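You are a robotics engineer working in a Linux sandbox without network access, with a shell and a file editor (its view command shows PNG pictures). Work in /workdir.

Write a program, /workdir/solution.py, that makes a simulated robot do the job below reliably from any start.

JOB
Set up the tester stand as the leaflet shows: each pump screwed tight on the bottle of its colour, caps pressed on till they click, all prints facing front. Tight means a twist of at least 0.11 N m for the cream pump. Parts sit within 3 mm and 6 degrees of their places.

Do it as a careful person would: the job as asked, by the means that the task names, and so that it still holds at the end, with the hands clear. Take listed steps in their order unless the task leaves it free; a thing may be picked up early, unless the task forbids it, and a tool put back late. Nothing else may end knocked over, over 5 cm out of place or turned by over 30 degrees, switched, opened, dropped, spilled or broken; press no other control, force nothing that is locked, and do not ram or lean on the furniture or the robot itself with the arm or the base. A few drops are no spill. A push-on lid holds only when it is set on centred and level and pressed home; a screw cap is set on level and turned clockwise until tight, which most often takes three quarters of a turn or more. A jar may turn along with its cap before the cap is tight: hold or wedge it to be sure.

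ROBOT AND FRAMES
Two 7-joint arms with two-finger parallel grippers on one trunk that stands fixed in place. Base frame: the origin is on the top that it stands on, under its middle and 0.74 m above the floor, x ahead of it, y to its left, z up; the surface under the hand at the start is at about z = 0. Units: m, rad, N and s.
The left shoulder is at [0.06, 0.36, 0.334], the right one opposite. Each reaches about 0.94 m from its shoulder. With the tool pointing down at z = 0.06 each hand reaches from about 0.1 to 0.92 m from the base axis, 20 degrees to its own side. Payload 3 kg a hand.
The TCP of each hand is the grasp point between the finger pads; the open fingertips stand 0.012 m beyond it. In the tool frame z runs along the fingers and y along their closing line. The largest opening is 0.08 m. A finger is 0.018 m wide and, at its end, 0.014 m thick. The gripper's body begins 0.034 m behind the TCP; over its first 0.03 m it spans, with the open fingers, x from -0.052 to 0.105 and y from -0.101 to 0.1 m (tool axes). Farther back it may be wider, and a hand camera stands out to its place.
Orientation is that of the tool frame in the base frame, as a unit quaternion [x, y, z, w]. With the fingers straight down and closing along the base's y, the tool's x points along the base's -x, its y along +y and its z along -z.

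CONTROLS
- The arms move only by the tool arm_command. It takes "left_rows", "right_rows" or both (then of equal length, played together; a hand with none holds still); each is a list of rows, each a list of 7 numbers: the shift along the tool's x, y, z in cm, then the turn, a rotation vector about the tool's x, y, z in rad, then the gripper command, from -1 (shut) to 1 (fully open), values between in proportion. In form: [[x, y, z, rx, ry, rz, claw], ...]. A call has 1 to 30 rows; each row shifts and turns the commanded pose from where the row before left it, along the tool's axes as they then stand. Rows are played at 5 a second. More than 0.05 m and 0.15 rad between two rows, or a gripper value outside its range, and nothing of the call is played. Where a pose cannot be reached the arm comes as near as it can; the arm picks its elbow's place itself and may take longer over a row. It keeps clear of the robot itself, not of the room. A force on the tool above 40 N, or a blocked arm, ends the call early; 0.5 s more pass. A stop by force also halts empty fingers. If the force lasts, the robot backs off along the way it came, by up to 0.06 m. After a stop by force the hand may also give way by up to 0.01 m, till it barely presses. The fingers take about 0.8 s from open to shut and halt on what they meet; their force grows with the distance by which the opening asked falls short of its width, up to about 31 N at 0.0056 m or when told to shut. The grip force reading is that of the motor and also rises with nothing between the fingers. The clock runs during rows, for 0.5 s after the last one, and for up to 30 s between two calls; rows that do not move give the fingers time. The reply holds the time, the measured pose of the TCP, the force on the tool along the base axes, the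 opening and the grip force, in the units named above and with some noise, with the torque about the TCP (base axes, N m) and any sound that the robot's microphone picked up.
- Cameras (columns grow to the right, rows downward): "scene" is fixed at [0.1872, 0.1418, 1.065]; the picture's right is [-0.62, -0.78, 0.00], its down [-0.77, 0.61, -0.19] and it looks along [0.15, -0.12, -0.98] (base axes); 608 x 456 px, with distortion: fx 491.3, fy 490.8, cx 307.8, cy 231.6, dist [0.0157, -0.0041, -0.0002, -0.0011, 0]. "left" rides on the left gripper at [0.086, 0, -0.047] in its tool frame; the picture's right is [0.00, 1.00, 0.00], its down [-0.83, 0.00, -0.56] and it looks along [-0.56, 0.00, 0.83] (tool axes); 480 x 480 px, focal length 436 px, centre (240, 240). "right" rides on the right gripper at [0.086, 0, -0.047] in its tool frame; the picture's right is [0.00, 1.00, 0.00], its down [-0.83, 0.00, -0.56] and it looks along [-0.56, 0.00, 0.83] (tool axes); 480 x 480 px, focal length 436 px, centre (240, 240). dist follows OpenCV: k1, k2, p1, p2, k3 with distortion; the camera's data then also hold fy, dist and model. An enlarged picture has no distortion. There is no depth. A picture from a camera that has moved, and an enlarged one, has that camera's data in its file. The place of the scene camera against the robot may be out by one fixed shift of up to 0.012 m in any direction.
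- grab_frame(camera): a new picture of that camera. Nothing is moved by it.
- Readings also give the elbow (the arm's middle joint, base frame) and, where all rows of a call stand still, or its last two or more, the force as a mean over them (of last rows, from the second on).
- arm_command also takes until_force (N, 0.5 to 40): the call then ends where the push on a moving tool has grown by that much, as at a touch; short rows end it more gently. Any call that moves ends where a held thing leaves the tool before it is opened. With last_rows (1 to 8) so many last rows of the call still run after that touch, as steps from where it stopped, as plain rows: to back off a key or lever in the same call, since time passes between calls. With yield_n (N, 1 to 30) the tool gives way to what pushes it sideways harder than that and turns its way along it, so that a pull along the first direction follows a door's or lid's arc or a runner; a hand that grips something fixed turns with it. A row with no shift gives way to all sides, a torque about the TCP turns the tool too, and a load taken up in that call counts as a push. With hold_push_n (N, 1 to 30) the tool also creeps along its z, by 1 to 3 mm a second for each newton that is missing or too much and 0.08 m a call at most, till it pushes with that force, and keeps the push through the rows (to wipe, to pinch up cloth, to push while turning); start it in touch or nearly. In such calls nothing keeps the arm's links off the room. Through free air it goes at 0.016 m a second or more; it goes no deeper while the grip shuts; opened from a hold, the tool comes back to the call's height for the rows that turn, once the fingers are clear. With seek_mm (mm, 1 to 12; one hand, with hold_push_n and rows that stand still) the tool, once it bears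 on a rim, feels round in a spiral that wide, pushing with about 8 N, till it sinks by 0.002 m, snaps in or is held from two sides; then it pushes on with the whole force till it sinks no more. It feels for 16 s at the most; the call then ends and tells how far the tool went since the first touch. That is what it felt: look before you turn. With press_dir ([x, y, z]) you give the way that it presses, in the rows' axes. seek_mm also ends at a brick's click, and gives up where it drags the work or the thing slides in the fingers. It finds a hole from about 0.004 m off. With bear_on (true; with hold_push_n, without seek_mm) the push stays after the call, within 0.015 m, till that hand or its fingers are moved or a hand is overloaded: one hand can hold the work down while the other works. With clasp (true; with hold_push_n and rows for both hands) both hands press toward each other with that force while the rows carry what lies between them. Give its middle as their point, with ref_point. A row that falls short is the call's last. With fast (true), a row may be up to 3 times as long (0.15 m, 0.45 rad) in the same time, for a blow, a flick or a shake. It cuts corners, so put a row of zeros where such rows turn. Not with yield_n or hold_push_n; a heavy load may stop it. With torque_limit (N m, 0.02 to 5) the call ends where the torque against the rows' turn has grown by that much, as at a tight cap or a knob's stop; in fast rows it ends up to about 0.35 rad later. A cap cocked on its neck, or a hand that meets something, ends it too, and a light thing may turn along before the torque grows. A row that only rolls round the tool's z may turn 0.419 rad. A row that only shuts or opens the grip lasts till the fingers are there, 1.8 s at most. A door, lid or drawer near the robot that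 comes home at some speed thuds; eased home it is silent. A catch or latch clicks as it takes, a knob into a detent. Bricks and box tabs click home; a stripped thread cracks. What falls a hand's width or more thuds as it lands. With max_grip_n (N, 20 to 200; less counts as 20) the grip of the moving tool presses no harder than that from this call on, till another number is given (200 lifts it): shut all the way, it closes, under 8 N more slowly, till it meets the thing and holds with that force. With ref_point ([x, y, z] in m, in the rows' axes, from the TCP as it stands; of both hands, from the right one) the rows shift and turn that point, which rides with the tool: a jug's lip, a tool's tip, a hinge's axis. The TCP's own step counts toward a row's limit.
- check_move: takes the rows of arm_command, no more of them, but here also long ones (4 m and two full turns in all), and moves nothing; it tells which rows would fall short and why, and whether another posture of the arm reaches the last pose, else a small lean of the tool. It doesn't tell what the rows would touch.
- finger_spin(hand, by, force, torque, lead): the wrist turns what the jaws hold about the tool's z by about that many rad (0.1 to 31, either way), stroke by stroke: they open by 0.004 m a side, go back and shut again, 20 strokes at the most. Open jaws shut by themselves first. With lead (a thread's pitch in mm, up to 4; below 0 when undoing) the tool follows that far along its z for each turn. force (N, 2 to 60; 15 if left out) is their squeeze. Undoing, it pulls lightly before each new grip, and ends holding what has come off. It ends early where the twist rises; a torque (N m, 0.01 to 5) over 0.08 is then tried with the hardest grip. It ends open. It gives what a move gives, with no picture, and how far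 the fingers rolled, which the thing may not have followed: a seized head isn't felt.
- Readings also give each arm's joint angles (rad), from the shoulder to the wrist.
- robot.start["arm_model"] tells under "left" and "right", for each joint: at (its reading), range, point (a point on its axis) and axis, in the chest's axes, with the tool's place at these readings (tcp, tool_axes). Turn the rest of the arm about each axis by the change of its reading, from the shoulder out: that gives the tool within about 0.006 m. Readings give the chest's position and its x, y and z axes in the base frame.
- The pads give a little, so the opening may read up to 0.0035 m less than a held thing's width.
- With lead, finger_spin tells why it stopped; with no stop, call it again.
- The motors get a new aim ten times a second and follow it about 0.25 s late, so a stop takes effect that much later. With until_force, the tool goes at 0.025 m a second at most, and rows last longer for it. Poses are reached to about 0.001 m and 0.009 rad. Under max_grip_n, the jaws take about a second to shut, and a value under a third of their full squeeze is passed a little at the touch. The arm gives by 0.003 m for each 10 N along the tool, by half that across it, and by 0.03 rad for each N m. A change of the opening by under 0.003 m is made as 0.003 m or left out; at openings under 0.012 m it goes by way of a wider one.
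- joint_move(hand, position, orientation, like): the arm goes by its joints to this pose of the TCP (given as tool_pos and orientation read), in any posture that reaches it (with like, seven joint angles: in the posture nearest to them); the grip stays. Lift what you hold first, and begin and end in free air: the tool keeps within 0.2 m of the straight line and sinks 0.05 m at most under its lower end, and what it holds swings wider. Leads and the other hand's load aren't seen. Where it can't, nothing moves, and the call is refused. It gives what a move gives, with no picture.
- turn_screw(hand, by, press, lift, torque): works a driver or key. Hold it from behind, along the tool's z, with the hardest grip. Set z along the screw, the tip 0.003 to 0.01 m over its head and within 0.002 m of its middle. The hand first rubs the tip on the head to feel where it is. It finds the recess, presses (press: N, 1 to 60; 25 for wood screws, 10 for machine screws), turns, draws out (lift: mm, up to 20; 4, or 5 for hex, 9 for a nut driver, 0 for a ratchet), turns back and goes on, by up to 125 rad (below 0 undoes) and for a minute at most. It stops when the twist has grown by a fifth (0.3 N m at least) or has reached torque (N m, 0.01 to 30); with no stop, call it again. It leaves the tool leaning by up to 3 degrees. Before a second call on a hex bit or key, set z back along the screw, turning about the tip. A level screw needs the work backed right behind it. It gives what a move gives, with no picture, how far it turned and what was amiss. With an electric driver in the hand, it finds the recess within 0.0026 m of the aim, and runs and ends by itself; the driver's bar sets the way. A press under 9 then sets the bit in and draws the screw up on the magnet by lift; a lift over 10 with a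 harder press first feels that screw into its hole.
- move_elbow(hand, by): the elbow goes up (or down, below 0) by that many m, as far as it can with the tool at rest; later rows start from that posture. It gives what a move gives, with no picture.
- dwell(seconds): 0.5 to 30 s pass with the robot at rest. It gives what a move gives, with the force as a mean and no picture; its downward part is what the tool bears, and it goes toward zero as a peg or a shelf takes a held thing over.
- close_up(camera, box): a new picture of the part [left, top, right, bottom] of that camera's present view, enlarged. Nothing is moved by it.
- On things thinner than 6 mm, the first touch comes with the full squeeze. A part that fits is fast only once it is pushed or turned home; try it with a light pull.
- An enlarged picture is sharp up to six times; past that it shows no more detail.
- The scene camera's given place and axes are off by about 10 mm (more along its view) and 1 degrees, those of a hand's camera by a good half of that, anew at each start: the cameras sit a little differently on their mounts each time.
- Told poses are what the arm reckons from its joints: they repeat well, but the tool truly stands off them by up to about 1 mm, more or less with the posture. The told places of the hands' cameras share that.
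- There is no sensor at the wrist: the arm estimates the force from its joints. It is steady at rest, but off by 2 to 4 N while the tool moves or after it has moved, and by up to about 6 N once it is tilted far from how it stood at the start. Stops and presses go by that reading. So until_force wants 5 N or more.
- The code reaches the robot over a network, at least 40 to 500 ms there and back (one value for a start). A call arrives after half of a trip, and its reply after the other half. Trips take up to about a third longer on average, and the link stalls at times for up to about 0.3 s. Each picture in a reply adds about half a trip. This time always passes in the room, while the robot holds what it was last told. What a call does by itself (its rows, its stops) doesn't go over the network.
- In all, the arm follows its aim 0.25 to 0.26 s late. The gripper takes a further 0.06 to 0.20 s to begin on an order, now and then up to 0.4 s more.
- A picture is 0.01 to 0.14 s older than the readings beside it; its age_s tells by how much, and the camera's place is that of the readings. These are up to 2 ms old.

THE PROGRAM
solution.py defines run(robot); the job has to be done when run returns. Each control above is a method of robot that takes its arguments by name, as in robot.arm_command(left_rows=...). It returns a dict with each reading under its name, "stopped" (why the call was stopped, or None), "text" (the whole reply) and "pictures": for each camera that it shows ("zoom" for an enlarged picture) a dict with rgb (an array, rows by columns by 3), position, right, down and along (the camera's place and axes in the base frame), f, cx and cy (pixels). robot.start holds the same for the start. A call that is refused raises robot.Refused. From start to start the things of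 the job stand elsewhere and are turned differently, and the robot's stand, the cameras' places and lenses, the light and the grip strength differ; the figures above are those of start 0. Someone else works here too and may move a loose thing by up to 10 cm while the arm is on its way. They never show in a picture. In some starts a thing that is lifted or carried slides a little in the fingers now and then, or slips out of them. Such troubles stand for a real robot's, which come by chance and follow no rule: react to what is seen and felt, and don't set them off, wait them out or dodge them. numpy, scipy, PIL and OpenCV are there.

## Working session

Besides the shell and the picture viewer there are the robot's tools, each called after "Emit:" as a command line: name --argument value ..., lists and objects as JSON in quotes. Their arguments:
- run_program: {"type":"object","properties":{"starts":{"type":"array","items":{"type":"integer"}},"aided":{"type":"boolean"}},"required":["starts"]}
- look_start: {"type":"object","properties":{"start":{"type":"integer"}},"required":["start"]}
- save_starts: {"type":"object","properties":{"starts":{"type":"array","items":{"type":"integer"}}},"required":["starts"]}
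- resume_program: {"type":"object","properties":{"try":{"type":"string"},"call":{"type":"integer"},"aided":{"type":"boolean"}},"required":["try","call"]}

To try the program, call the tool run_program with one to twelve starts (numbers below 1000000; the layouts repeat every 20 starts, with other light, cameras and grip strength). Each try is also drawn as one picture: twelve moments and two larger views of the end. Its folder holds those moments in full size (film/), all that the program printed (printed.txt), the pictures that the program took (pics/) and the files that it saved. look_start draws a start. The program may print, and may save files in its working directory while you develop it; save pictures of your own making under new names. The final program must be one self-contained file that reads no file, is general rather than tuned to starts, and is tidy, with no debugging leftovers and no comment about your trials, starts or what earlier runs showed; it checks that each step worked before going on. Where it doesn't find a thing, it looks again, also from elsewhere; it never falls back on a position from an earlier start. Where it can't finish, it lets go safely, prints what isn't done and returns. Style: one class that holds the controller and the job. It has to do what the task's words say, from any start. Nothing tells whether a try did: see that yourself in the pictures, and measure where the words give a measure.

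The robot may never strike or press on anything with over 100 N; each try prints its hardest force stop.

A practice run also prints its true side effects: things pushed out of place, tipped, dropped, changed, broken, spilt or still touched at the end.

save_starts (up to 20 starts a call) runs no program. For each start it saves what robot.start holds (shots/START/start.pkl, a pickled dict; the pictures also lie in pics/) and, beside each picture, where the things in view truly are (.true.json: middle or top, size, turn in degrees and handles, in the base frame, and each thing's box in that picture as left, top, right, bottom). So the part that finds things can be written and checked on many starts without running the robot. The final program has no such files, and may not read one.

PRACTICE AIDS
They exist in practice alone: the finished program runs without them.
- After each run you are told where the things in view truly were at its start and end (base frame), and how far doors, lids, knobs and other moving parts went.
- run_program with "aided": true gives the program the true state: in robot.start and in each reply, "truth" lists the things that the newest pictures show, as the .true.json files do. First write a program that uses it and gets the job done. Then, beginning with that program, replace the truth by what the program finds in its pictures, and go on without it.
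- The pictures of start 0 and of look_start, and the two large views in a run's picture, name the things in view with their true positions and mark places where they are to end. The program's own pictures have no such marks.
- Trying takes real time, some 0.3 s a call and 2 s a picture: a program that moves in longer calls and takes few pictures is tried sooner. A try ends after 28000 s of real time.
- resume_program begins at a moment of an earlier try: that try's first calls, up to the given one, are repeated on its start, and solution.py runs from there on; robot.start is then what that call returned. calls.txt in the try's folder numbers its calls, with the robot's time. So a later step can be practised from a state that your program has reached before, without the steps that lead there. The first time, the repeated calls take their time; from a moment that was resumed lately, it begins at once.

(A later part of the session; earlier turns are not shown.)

View /workdir/pics/a.png

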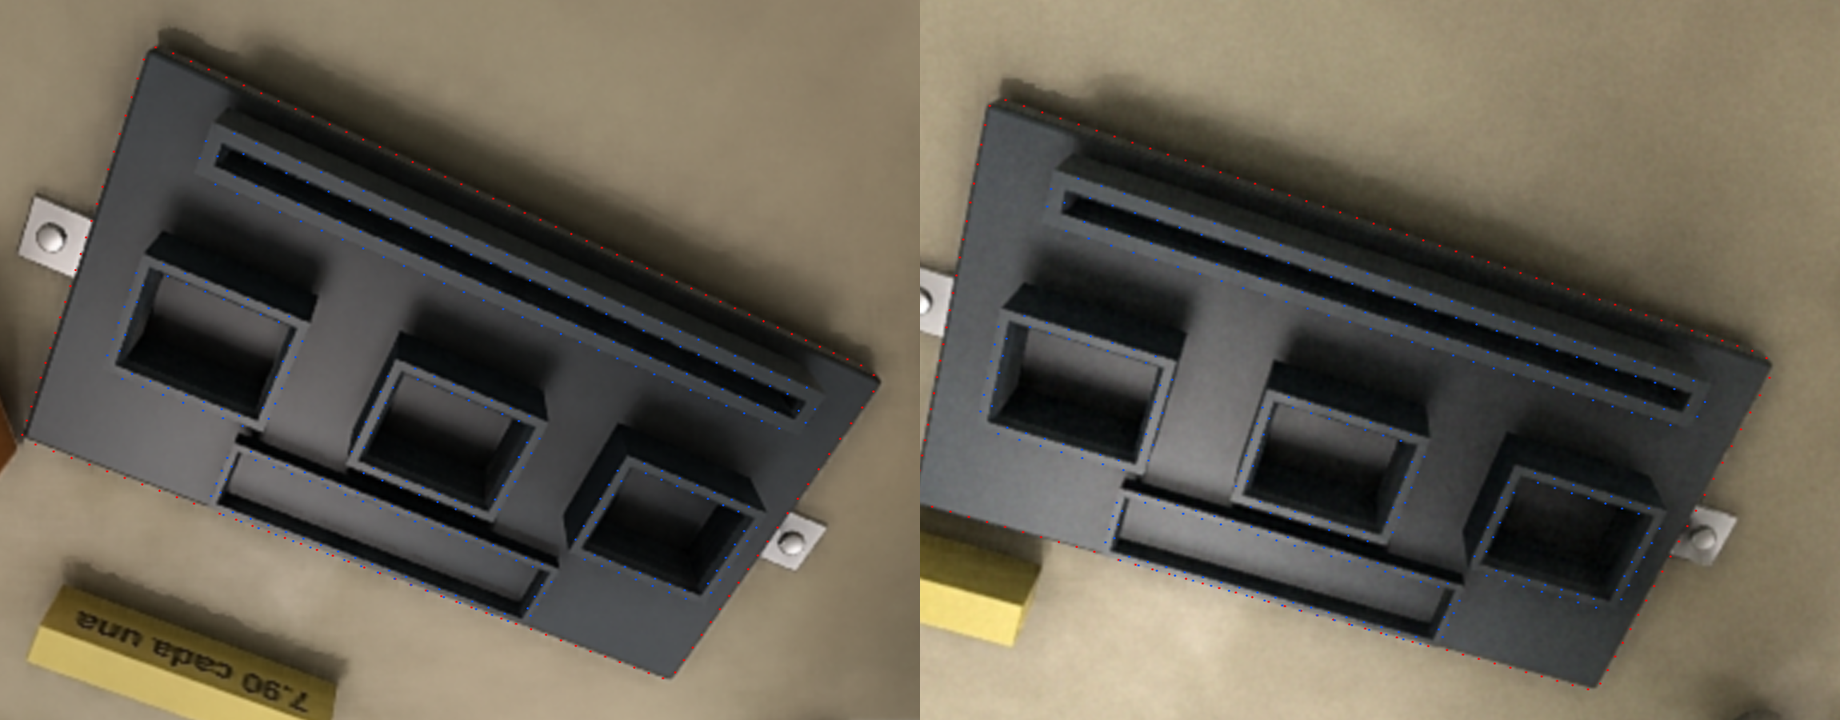

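```bash
cd /workdir && cat build.sh && cat src/10_head.py
```

```text
#!/bin/bash
# build.sh [dev tail]
cd /workdir; cat src/[1-8]*.py > solution.py
if [ -n "$1" ]; then cat "$@" >> solution.py; else cat src/90_run.py >> solution.py; fi
python -m py_compile solution.py
"""Sets up the hand-cream tester stand in the order of its leaflet.

Every part is found in the hand cameras by fitting a model of its shape, and is
measured again in the fingers before it is set in. Poses are 4 x 4 matrices in
the base frame. A part's own frame has its origin under its middle, z up and
its print toward -y; the stand's frame has y toward the wall.
"""
from itertools import product
from types import SimpleNamespace as Record

import cv2
import numpy as np
from scipy.sparse.csgraph import dijkstra
from scipy.spatial.distance import cdist
from scipy.spatial.transform import Rotation

HANDS = ("left", "right")
COLOURS = ("green", "pink", "orange")  # from the left, as the leaflet shows them
MM = 0.001
DEGREE = np.pi / 180


def frame(place=(0, 0, 0), turn=(0, 0, 0)):
    """A pose from a place and a rotation vector."""
    pose = np.eye(4)
    pose[:3, :3] = Rotation.from_rotvec(turn).as_matrix()
    pose[:3, 3] = place
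    return pose


def shift(x=0.0, y=0.0, z=0.0):
    return frame((x, y, z))


def spin(x=0.0, y=0.0, z=0.0):
    return frame(turn=(x, y, z))


def inverse(pose):
    return np.linalg.inv(pose)


def apply(pose, points):
    return points @ np.swapaxes(pose[..., :3, :3], -1, -2) + pose[..., None, :3, 3]


def turn_of(pose):
    return Rotation.from_matrix(pose[..., :3, :3]).as_rotvec()


def yaw_of(pose):
    return np.arctan2(pose[1, 0], pose[0, 0])


def tilt_of(pose):
    return np.arccos(np.clip(pose[2, 2], -1, 1))


def length(vectors):
    return np.linalg.norm(vectors, axis=-1)


def unit(vectors):
    return vectors / (length(vectors)[..., None] + 1e-12)


def ramp(value, low, high):
    return np.clip((value - low) / (high - low), 0, 1)


def grid(xs, ys, zs, radius=0.0):
    """Balls (x, y, z, radius) on a grid; mm in, m out."""
    return np.array([(*point, radius) for point in product(xs, ys, zs)], float) * MM


def box(half_x, half_y, low, high, x=0.0, y=0.0):
    """The two far corners of a box; mm in, m out."""
    return np.array([(x - half_x, y - half_y, low), (x + half_x, y + half_y, high)]) * MM


def rounded(corners, radius):
    """Points whose hull is the box with its edges rounded by radius (mm)."""
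    ways = unit(np.array([w for w in product((0, 0.5, 1), repeat=3) if max(w) == 1]))
    middle, half = corners.mean(0), (corners[1] - corners[0]) / 2 - radius * MM
    return np.concatenate([middle + np.array(sign) * (half + ways * radius * MM)
                           for sign in product((-1, 1), repeat=3)])


def circle(radius, z, count=32):
    angle = np.linspace(0, 2 * np.pi, count, endpoint=False)
    return np.stack([radius * np.cos(angle), radius * np.sin(angle), np.full(count, z)], 1) * MM


def drum(radius, low, high, bevel=0.0):
    """Points whose hull is an upright cylinder with a bevelled top (mm)."""
    return np.concatenate([circle(radius, low), circle(radius, high - bevel),
                           circle(radius - bevel, high)])


def rim(corners):
    """The top edge of a box, as a loop of points."""
    (x0, y0, _), (x1, y1, z) = corners
    return np.array([(x0, y0, z), (x1, y0, z), (x1, y1, z), (x0, y1, z)])


def strokes(loop, facing, step=5, closed=True):
    """Rows of (point, direction, facing) along a line of points; step in mm."""
    rows = []
    for start, end in zip(loop, np.roll(loop, -1, 0) if closed else loop[1:]):
        count = max(1, int(length(end - start) / (step * MM)))
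        parts = (np.arange(count) + 1) / (count + 1)
        rows += [(start + (end - start) * part, unit(end - start), facing) for part in parts]
    return np.array(rows)


def shape(hulls, boxes, lines=(), rests=(np.eye(4),), turns=1, floor=-1.0):
    """A part's model: convex pieces for its outline, boxes for clearance and
    hiding, lines that show on it, the ways it can rest, and how many yaws to try."""
    points = np.concatenate(hulls or boxes)
    return Record(hulls=hulls, boxes=np.array(boxes), rests=rests, turns=turns, floor=floor,
                  lines=np.concatenate(lines) if lines else np.zeros((0, 3, 3)),
                  middle=(points.min(0) + points.max(0)) / 2, size=length(np.ptp(points, axis=0)),
                  area=np.prod(np.sort(np.ptp(points, axis=0))[1:]))


def stand_shape():
    wells = [(x, 0, 24.5, 18.5, 27.6, 21.6, 36) for x in (-85, 0, 85)]
    wells += [(0, -54, 62, 12, 64.6, 14.6, 20), (0, 60, 102, 3.8, 106.6, 8.4, 34)]
    plate = box(135, 75, 0, 12)
    hulls, boxes, lines = [rounded(plate, 2)], [plate], []
    for x, y, in_x, in_y, out_x, out_y, top in wells:
        outer = box(out_x, out_y, 12, top, x, y)
        hulls.append(rounded(outer, 0))
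        lines += [strokes(rim(outer), UP, 7), strokes(rim(box(in_x, in_y, 12, top, x, y)), UP, 7)]
        for side in (-1, 1):
            boxes.append(box((out_x - in_x) / 2, out_y, 0, top, x + side * (out_x + in_x) / 2, y))
            boxes.append(box(out_x, (out_y - in_y) / 2, 0, top, x, y + side * (out_y + in_y) / 2))
    return shape(hulls, boxes, lines, turns=9)


def about(axis, angles):
    """Rotation matrices about one axis."""
    angles, cross = np.asarray(angles, float)[..., None, None], np.cross(np.eye(3), axis)
    return np.eye(3) + np.sin(angles) * cross + (1 - np.cos(angles)) * (cross @ cross)


def turned(rotations, vectors):
    return np.einsum("...ij,...j->...i", rotations, vectors)


def undone(rotations):
    return np.swapaxes(rotations, -1, -2)


def angle_about(axis, source, target):
    """The turn about an axis that takes source toward target."""
    return np.arctan2(np.cross(source, target) @ axis,
                      (source * target).sum(-1) - (source @ axis) * (target @ axis))


def two_angles(outer, inner, source, target, sign):
    """The turns about two square axes that take source to target, and whether they exist."""
    first, second = target @ outer, source @ inner
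    rest = (source * source).sum(-1) - first ** 2 - second ** 2
    between = (first[..., None] * outer + second[..., None] * inner
               + (sign * np.sqrt(np.maximum(rest, 0)))[..., None] * np.cross(outer, inner))
    return angle_about(outer, between, target), angle_about(inner, source, between), rest >= 0


def pointing(yaw, pitch=0.0):
    """The tool pointing down, its camera toward yaw + 180 degrees; a pitch above 0
    swings the fingers away from the camera's side."""
    return spin(z=yaw) @ spin(y=np.pi - pitch)


UP = np.array([0.0, 0, 1])
QUARTER = np.pi / 2
RACK = [box(90, 35, 0, 8), box(84, 22, 66, 74), box(4, 22, 8, 66, -80), box(4, 22, 8, 66, 80)]
SHAPES = {
    "stand": stand_shape(),
    "shelf": shape([], [box(320, 130, 100, 150, y=320), box(1500, 50, 0, 1500, y=465)]),
    "leaflet": shape([], [box(270, 6, 0, 315)]),
    "rest": shape([], [box(110, 30, 0, 32)]),
    "rack": shape([rounded(part, 1) for part in RACK], RACK, turns=9),
    "bottle": shape([rounded(box(22, 16, 0, 82), 4), drum(10, 82, 95, 0.8)],
                    [box(22, 16, 0, 82), box(10, 10, 82, 95)],
                    [strokes(circle(7.5, 95, 24), UP)], turns=7),
    "pump": shape([drum(14, 0, 16, 1), drum(10.5, 16, 23, 1), drum(7.5, 23, 40, 1.2)],
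                  [box(14, 14, 0, 16), box(9, 9, 16, 40), box(2, 2, -60, 0)]),
    "cap": shape([drum(13.5, 0, 29, 1.3)], [box(13.5, 13.5, 0, 29)]),
    "block": shape([rounded(box(60, 10, 0, 26), 1)], [box(60, 10, 0, 26)], turns=11),
    "card": shape([rounded(box(100, 0, 110, 180, y=-2), 0)], [box(100, 2, 0, 180)], [], [shift(z=0.008)], turns=12, floor=0.12),
}
PRINTS = {"bottle": grid(range(-14, 15, 4), [-16], range(34, 70, 4)),
          "block": grid(range(-46, 47, 2), [-10], range(9, 19, 2))}
LOOSE = (0.03, 0.03, 0.0002, 1e-4, 1e-4, 0.5)  # how far a fit may shift and turn a standing thing
NEAR = (0.005, 0.005, 0.0002, 1e-4, 1e-4, 0.1)

# The hand without its fingers, as balls in the tool frame.
HAND = np.concatenate([
    grid((-9, 9), range(-95, 96, 10), [-43], 9), grid((-9, 9), range(-92, 93, 13), [-60], 12),
    grid([0], range(-80, 81, 20), [-88], 25), grid([-38], (-5, 5), (-57, -70), 16),
    grid([60], [0], [-85], 20), grid([0], [0], (-135, -175), 50),
    grid([0], (-78, 72), [-135], 28), grid([92], [0], [-64], 32)])
POLE = np.concatenate([
    grid((-85, -40, 0, 45), [0], [100], 55), grid([0], [0], [35], 70),
    np.linspace((-0.008, 0, 0.1, 0.04), (-0.19, 0, 1.0, 0.04), 18)])
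CAMERA_PLACE, CAMERA_PITCH = np.array([0.086, 0, -0.047]), 34 * DEGREE
OPEN = 0.08
```

```bash
cd /workdir && cat src/20_robot.py
```

```text
class Setback(Exception):
    """A step did not work out; it may be tried again."""


class TesterStandJob:
    """The controller of both arms and the job."""

    def __init__(self, robot):
        self.robot = robot
        self.readings = robot.start
        self.arms = {hand: self.model_arm(hand) for hand in HANDS}
        self.mount = {camera: np.eye(4) for camera in (*HANDS, "scene")}
        self.table_colour = {}
        self.random = np.random.default_rng(1)
        self.things = {}
        for kind, colour in (("stand", "slate"), ("shelf", None), ("leaflet", None), ("rest", None),
                             ("card", "teal"), ("rack", "wood"), ("block", "yellow")):
            self.add_thing(kind, kind, colour)
        for colour in COLOURS:
            self.add_thing(f"{colour} bottle", "bottle", colour)
            self.add_thing(f"{colour} pump", "pump", colour)
        for number in (1, 2, 3):
            self.add_thing(f"cap {number}", "cap", "white")
        self.stand = self.things["stand"]
        self.active = None
        self.floor = 0.19  # the arms keep above the tallest part till the table is surveyed

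    def add_thing(self, name, kind, colour):
        self.things[name] = Record(name=name, kind=kind, colour=colour, shape=SHAPES[kind],
                                   pose=None, placed=False, front=0.0)

    # The arms' geometry

    def model_arm(self, hand):
        """An arm's joints at the start, and balls round its links with 15 mm to spare."""
        start = self.robot.start
        model = start["arm_model"][hand]
        chest = shift(*start["chest position"])
        points, axes = apply(chest, np.array(model["point"])), unit(np.array(model["axis"]))
        tool = chest @ frame(model["tcp"], turn_of(np.array(model["tool_axes"]).T))
        shoulder, _, upper, elbow, wrist, _, flange = points
        back, up = unit(axes[4] * (axes[4] @ (elbow - wrist))), -tool[:3, 2]
        bulge = unit(np.cross(up, flange - wrist)) * -np.sign(shoulder[1])
        balls = [(0, shoulder * [1, 1, z], 0.072) for z in (0.25, 0.45, 0.68)]
        balls += [(0, shoulder * [1, 1, 0] - [back_by, 0, -0.01], 0.09) for back_by in (0.015, 0.07)]
        balls += [(1, shoulder + axes[1] * side, 0.07) for side in (-0.06, 0.06)]
        balls += [(2, shoulder + (upper - shoulder) * part, 0.062) for part in (0.3, 0.55, 0.8)]
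        balls += [(3, elbow + axes[3] * side, 0.062) for side in (-0.055, 0.055)]
        balls += [(4, wrist + back * way, 0.062) for way in (0.3, 0.23)]
        balls += [(5, wrist + back * way + bulge * out, 0.045)
                  for way, out in ((0.17, 0.04), (0.115, 0.07), (0.06, 0.08), (0, 0.08))]
        balls += [(6, wrist + bulge * 0.01, 0.058)]
        balls += [(6, flange + up * way, 0.05) for way in (0.1, 0.145)]
        return Record(hand=hand, zero=np.array(model["at"]), limits=np.array(model["range"]),
                      points=points, axes=axes, tool=tool, base=shoulder * [1, 1, 0],
                      links=np.array([ball[0] for ball in balls]),
                      centres=np.array([ball[1] for ball in balls]),
                      radii=np.array([ball[2] for ball in balls]) + 0.015,
                      opening=OPEN, load=None, grasp=None, park=None)

    @staticmethod
    def link_poses(arm, postures):
        """How each link has moved since the start."""
        poses = [np.broadcast_to(np.eye(4), postures.shape[:-1] + (4, 4))]
        for point, axis, angles in zip(arm.points, arm.axes, np.moveaxis(postures - arm.zero, -1, 0)):
            joint = poses[0].copy()
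            joint[..., :3, :3] = about(axis, angles)
            joint[..., :3, 3] = point - joint[..., :3, :3] @ point
            poses.append(poses[-1] @ joint)
        return np.stack(poses, -3)

    def tool_at(self, arm, postures):
        return self.link_poses(arm, postures)[..., 7, :, :] @ arm.tool

    @staticmethod
    def postures_for(arm, pose):
        """The postures that reach a tool pose, for many angles of the last joint."""
        axes, points = arm.axes, arm.points
        last = np.arange(*arm.limits[6], 0.04) - arm.zero[6]
        whole, back = pose[:3, :3] @ arm.tool[:3, :3].T, about(axes[6], -last)
        turn = whole @ back
        offset = turned(whole, points[6] - back @ points[6] - arm.tool[:3, 3]) + pose[:3, 3]
        span = length(turn @ points[4] + offset - points[0])
        fore, upper = points[4] - points[3], points[0] - points[3]
        cosine = (fore @ fore + upper @ upper - span ** 2) / (2 * length(fore) * length(upper))
        shoulder = turned(undone(turn), points[0] - offset) - points[4]
        middle, found = arm.limits.mean(1), []
        for elbow_sign, wrist_sign in product((1, -1), repeat=2):
            bend = angle_about(axes[3], fore, upper) + elbow_sign * np.arccos(np.clip(cosine, -1, 1))
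            elbow = about(axes[3], bend)
            *wrist, exists = two_angles(axes[4], axes[5], shoulder,
                                        turned(undone(elbow), upper) - fore, wrist_sign)
            rest = turn @ undone(elbow @ about(axes[4], wrist[0]) @ about(axes[5], wrist[1]))
            for sign in (1, -1):
                *swing, _ = two_angles(axes[0], axes[1], axes[2], rest @ axes[2], sign)
                twist = undone(about(axes[0], swing[0]) @ about(axes[1], swing[1])) @ rest
                angles = [*swing, angle_about(axes[2], axes[1], twist @ axes[1]), bend, *wrist, last]
                postures = (np.stack(angles, -1) + arm.zero - middle + np.pi) % (2 * np.pi) - np.pi + middle
                inside = (postures > arm.limits[:, 0] + 0.08) & (postures < arm.limits[:, 1] - 0.08)
                found.append(postures[exists & (abs(cosine) < 0.985) & inside.all(1)])
        return np.concatenate(found)

    @staticmethod
    def hand_balls(opening, load=None, grasp=None):
        """Balls round the fingers, the hand and its load, in the tool frame."""
        half = opening / MM / 2
        parts = [grid(xs, (-half - out, half + out), zs, radius) for xs, out, zs, radius in (
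            ((-3, 3), 6, (6, -2), 6), ([0], 9.5, [-12], 9.5), ((0,), 14, [-25], 13))] + [HAND]
        for low, high in load.shape.boxes / MM if load else ():
            radius = max(6, min(high - low) / 2)
            balls = grid(*(np.linspace(a + radius * 0.7, b - radius * 0.7, int((b - a) / radius / 2.5) + 2)
                           for a, b in zip(low, high)), radius)
            parts.append(np.column_stack([apply(inverse(grasp), balls[:, :3]), balls[:, 3]]))
        return np.concatenate(parts)

    def arm_balls(self, arm, postures, carried):
        """Centres and radii of an arm's balls and of those that its tool carries."""
        links = self.link_poses(arm, postures)
        own = links[..., arm.links, :, :]
        centres = np.concatenate([turned(own[..., :3, :3], arm.centres) + own[..., :3, 3],
                                  apply(links[..., 7, :, :] @ arm.tool, carried[:, :3])], -2)
        return centres, np.append(arm.radii, carried[:, 3])

    def carried_by(self, arm):
        return self.hand_balls(self.width(arm), arm.load, arm.grasp)

    def other(self, arm):
        return self.arms[HANDS[1 - HANDS.index(arm.hand)]]

    # Clearance

    def room_gaps(self, centres, radii, skip=(), floor=-1.0, within=0.06):
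        """How far each ball stays off the things and above a floor; at most within."""
        points = centres.reshape(-1, 3)
        radii = np.broadcast_to(radii, centres.shape[:-1]).ravel()
        gaps = np.minimum(points[:, 2] - radii - floor, within)
        held = [arm.load for arm in self.arms.values()]
        for thing in self.things.values():
            if thing.pose is None or any(thing is spared for spared in (*skip, *held)):
                continue
            local, boxes = (points - thing.pose[:3, 3]) @ thing.pose[:3, :3], thing.shape.boxes
            outside = np.maximum(boxes[:, 0].min(0) - local, local - boxes[:, 1].max(0)).max(1)
            near = np.flatnonzero(outside - radii < within)
            local = local[near, None]
            apart = length(np.maximum(np.maximum(boxes[:, 0] - local, local - boxes[:, 1]), 0))
            gaps[near] = np.minimum(gaps[near], apart.min(1, initial=1) - radii[near])
        return gaps.reshape(centres.shape[:-1])

    def hand_gaps(self, poses, carried, skip=()):
        return self.room_gaps(apply(poses, carried[:, :3]), carried[:, 3], skip, self.floor)

    def clearance(self, arm, postures, carried, skip=(), partner=None):
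        """The least gap of each posture to the room and the robot. partner is the other
        arm's posture, if not its present one."""
        other = self.other(arm)
        centres, radii = self.arm_balls(arm, postures, carried)
        links = np.append(arm.links, np.full(len(carried), 7))
        moving, outer, inner = links >= 2, links >= 6, links <= 2
        moved = centres[:, moving]
        gaps = self.room_gaps(moved, radii[moving], skip, self.floor).min(1)
        fixed, sizes = self.arm_balls(other, self.posture(other) if partner is None else partner,
                                      self.carried_by(other))
        fixed = np.vstack([fixed, POLE[:, :3], self.robot.start["pictures"]["scene"]["position"]])
        sizes = np.concatenate([sizes, POLE[:, 3], [0.06]])
        points = moved.reshape(-1, 3)
        near = (np.maximum(points.min(0) - fixed, fixed - points.max(0)).max(1) - sizes) < 0.13
        apart = (cdist(points, fixed[near]) - sizes[near]).min(1, initial=1)
        gaps = np.minimum(gaps, (apart.reshape(len(postures), -1) - radii[moving]).min(1))
        for first, second, spare in ((outer, inner, 0.01), (links == 7, (links == 4) | (links == 3), 0.0)):
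            apart = length(centres[:, first, None] - centres[:, None, second])
            gaps = np.minimum(gaps, (apart - radii[first, None] - radii[second]).min((1, 2)) + spare)
        return gaps

    # Readings and plain moves

    def call(self, control, **arguments):
        reply = getattr(self.robot, control)(**arguments)
        if "left_tool_pos" in reply:
            self.readings = reply
        for arm in self.arms.values():
            if arm.load:
                arm.load.pose = self.tool(arm) @ inverse(arm.grasp)
        return reply

    def tool(self, arm):
        return frame(self.readings[f"{arm.hand}_tool_pos"],
                     Rotation.from_quat(self.readings[f"{arm.hand}_orientation"]).as_rotvec())

    def posture(self, arm):
        return np.array(self.readings[f"{arm.hand}_joint angles"])

    def width(self, arm):
        return self.readings[f"{arm.hand}_gripper_width"]

    def play(self, arm, steps, **options):
        """Plays rows of a shift (m) and a turn, in the tool's axes."""
        claw = float(np.clip(2 * arm.opening / OPEN - 1, -1, 1))
        rows = [[*map(float, np.multiply(step, [100] * 3 + [1] * 3)), claw] for step in steps]
        for first in range(0, len(rows), 30):
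            reply = self.call("arm_command", **{f"{arm.hand}_rows": rows[first:first + 30]}, **options)
            if reply["stopped"]:
                break
        return reply

    def steps_to(self, arm, pose, stride):
        start = self.tool(arm)
        way, turn = pose[:3, 3] - start[:3, 3], turn_of(inverse(start) @ pose)
        count = int(max(length(way) / stride, length(turn) / 0.12)) + 1
        return [np.append(way @ (start @ spin(*turn * index / count))[:3, :3], turn) / count
                for index in range(count)]

    def glide(self, arm, pose, stride=0.02, touch=None):
        """Moves the tool in a straight line; with touch, till it meets that force.
        Tells whether it was stopped."""
        options = {"until_force": touch} if touch else {}
        return bool(self.play(arm, self.steps_to(arm, pose, stride) + [np.zeros(6)], **options)["stopped"])

    def settle(self, arm, pose, point):
        """Moves to a pose close by, till a point of the tool frame is right where it belongs."""
        for _ in range(3):
            if length(apply(pose, point[None]) - apply(self.tool(arm), point[None]))[0] < 0.0006:
                break
            self.glide(arm, pose)

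    def set_fingers(self, arm, opening):
        arm.opening = opening
        self.play(arm, [np.zeros(6)])

    def rise(self, arm, height):
        self.glide(arm, shift(z=height) @ self.tool(arm))

    # Planning

    def strain(self, arm, postures):
        """How awkward postures are: near their limits, twisted, or far from the present one."""
        room = np.minimum(postures - arm.limits[:, 0], arm.limits[:, 1] - postures)
        return (1.5 * np.exp(-room / 0.15).sum(-1) + 0.25 * postures[:, 2] ** 2 + 0.15 * postures[:, 4] ** 2
                + 0.15 * abs(postures - self.posture(arm)) @ [1, 1, 1, 1, 1, 1, 0.4])

    def best_posture(self, arm, poses, carried, skip=(), partner=None, extra=None):
        """The least awkward posture at the first pose from which the arm follows the others
        clear of everything, as (cost, posture). extra adds to the cost of postures."""
        tracks = []
        for pose in poses:
            postures = self.postures_for(arm, pose)
            if not len(postures):
                return None
            if tracks:
                apart = cdist(tracks[-1], postures)
                keep = apart.min(1) < 0.65
                tracks = [track[keep] for track in tracks]
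                postures = postures[apart.argmin(1)[keep]]
            tracks.append(postures)
        costs = np.mean([self.strain(arm, track) for track in tracks], 0)
        costs = costs + (extra(tracks[0]) if extra else 0)
        order = np.argsort(costs)
        for batch in (order[:16:2], order[16::4][:24]):
            if not len(batch):
                break
            gaps = self.clearance(arm, tracks[0][batch], carried, skip, partner)
            fits = gaps > 0.008
            total = costs[batch] + 30 * np.maximum(0.03 - gaps, 0)
            for track in tracks[1:]:
                gaps = self.clearance(arm, track[batch], self.hand_balls(OPEN)[-5:-1], skip, partner)
                fits &= gaps > 0.002
                total += 30 * np.maximum(0.02 - gaps, 0)
            if fits.any():
                best = np.where(fits, total, np.inf).argmin()
                return total[best], tracks[0][batch[best]]
        return None

    def leg_is_clear(self, arm, start, goal, carried, margins, lean):
        """Whether a move by the joints keeps its margin, which tapers to what its ends have."""
        travel = abs(goal - start) @ [0.6, 0.6, 0.4, 0.5, 0.25, 0.3, 0.15]
        parts = np.linspace(0, 1, int(travel / 0.03) + 3)
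        postures = start + parts[:, None] * (goal - start)
        if arm.load and ((self.tool_at(arm, postures) @ inverse(arm.grasp))[:, 2, 2] < lean).any():
            return False
        need = np.minimum(0.025, np.minimum(margins[0] + 0.08 * parts * travel,
                                            margins[1] + 0.08 * (1 - parts) * travel)) - 0.003
        return all((self.clearance(arm, postures[some], carried) >= need[some]).all()
                   for some in (slice(1, None, 3), slice(0, None, 3), slice(2, None, 3)))

    def waypoints(self, arm, start, goal, scatter):
        """Postures worth passing through between two others."""
        found = []
        for end in (start, goal):
            pose = self.tool_at(arm, end)
            inward = unit((arm.base - pose[:3, 3]) * [1, 1, 0])
            for up, back in ((0.07, 0), (0.16, 0), (0.1, 0.12), (0.1, -0.12), (0.28, 0)):
                postures = self.postures_for(arm, shift(*up * UP + back * inward) @ pose)
                if len(postures):
                    found.append(postures[length(postures - end).argmin()])
        for part in (0, 0.3, 0.5, 0.7, 1):
            blend = start + part * (goal - start)
            for shoulder, elbow in ((-0.3, 2.2), (-0.7, 2.4), (0.0, 1.7)):
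                found.append(np.array([blend[0] + blend[2] / 2, shoulder, blend[2] / 2, elbow,
                                       blend[4] / 2, np.pi - elbow + 0.15 * shoulder, blend[6]]))
        found = np.array(found)
        strays = found[self.random.integers(len(found), size=scatter)]
        found = np.vstack([found, strays + self.random.normal(0, 0.45, strays.shape)])
        return np.clip(found, arm.limits[:, 0] + 0.12, arm.limits[:, 1] - 0.12)

    def route(self, arm, goal):
        """Postures that lead to the goal clear of everything; legs are checked as needed."""
        start, carried = self.posture(arm), self.carried_by(arm)
        ends = np.array([start, goal])
        lean = (self.tool_at(arm, ends) @ inverse(arm.grasp))[:, 2, 2].min() - 0.25 if arm.load else -1
        if self.leg_is_clear(arm, start, goal, carried, self.clearance(arm, ends, carried), lean):
            return [goal]
        for scatter in (0, 60, 150):
            nodes = np.vstack([ends, self.waypoints(arm, start, goal, scatter)])
            margins = self.clearance(arm, nodes, carried)
            keep = (margins > min(0.02, *margins[:2])) | (np.arange(len(nodes)) < 2)
            nodes, margins = nodes[keep], margins[keep]
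            costs, clear = cdist(nodes, nodes) + 0.5, set()
            for _ in range(150):
                before = dijkstra(costs, indices=1, return_predecessors=True)[1]
                path = [0]
                while path[-1] > -1 and path[-1] != 1:
                    path.append(before[path[-1]])
                if path[-1] != 1:
                    break
                for leg in zip(path, path[1:]):
                    if leg in clear or self.leg_is_clear(arm, *nodes[list(leg)], carried,
                                                         margins[list(leg)], lean):
                        clear.add(leg)
                    else:
                        costs[leg] = costs[leg[::-1]] = 0
                        break
                else:
                    return list(nodes[path[1:]])
        raise Setback(f"the {arm.hand} arm finds no clear way")

    def swing(self, arm, goal, depth=0):
        """One leg of a route, in pieces that stay near a straight line."""
        start = self.posture(arm)
        poses = self.tool_at(arm, np.linspace(start, goal, 9))
        places = poses[:, :3, 3]
        straight = (length(places - np.linspace(places[0], places[-1], 9)).max() < 0.15
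                    and places[:, 2].min() > min(places[[0, -1], 2]) - 0.035)
        if straight or depth > 2:
            try:
                reply = self.call("joint_move", hand=arm.hand, position=places[-1].tolist(),
                                  orientation=Rotation.from_matrix(poses[-1, :3, :3]).as_quat().tolist(),
                                  like=goal.tolist())
                if reply["stopped"]:
                    raise Setback(f"the {arm.hand} arm was stopped on its way: {reply['stopped']}")
                return
            except self.robot.Refused as refusal:
                if depth > 1:
                    raise Setback(f"the {arm.hand} arm's move was refused: {refusal}") from None
        self.swing(arm, (start + goal) / 2, depth + 1)
        self.swing(arm, goal, depth + 1)

    def travel(self, arm, goal):
        if abs(goal - self.posture(arm)).max() > 0.02:
            for posture in self.route(arm, goal):
                self.swing(arm, posture)

    def parking(self, arm):
        """A posture out of the other arm's way, on the arm's own side."""
        if arm.park is None:
            side = np.sign(arm.base[1])
            for heading, reach in product(np.array([95, 115, 75, 135, 55]) * DEGREE * side, (0.38, 0.3)):
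                place = arm.base + [reach * np.cos(heading), reach * np.sin(heading), 0.4]
                found = self.best_posture(arm, [shift(*place) @ pointing(heading)], self.hand_balls(OPEN))
                if found and self.clearance(arm, found[1][None], self.hand_balls(OPEN))[0] > 0.04:
                    arm.park = found[1]
                    break
        return self.posture(arm) if arm.park is None else arm.park

    def take_turn(self, arm, posture):
        """Gets the other arm out of the way and brings this one to a posture."""
        other, self.active = self.other(arm), arm
        if not other.load and abs(self.parking(other) - self.posture(other)).max() > 0.15:
            self.travel(other, self.parking(other))
        self.travel(arm, posture)
```

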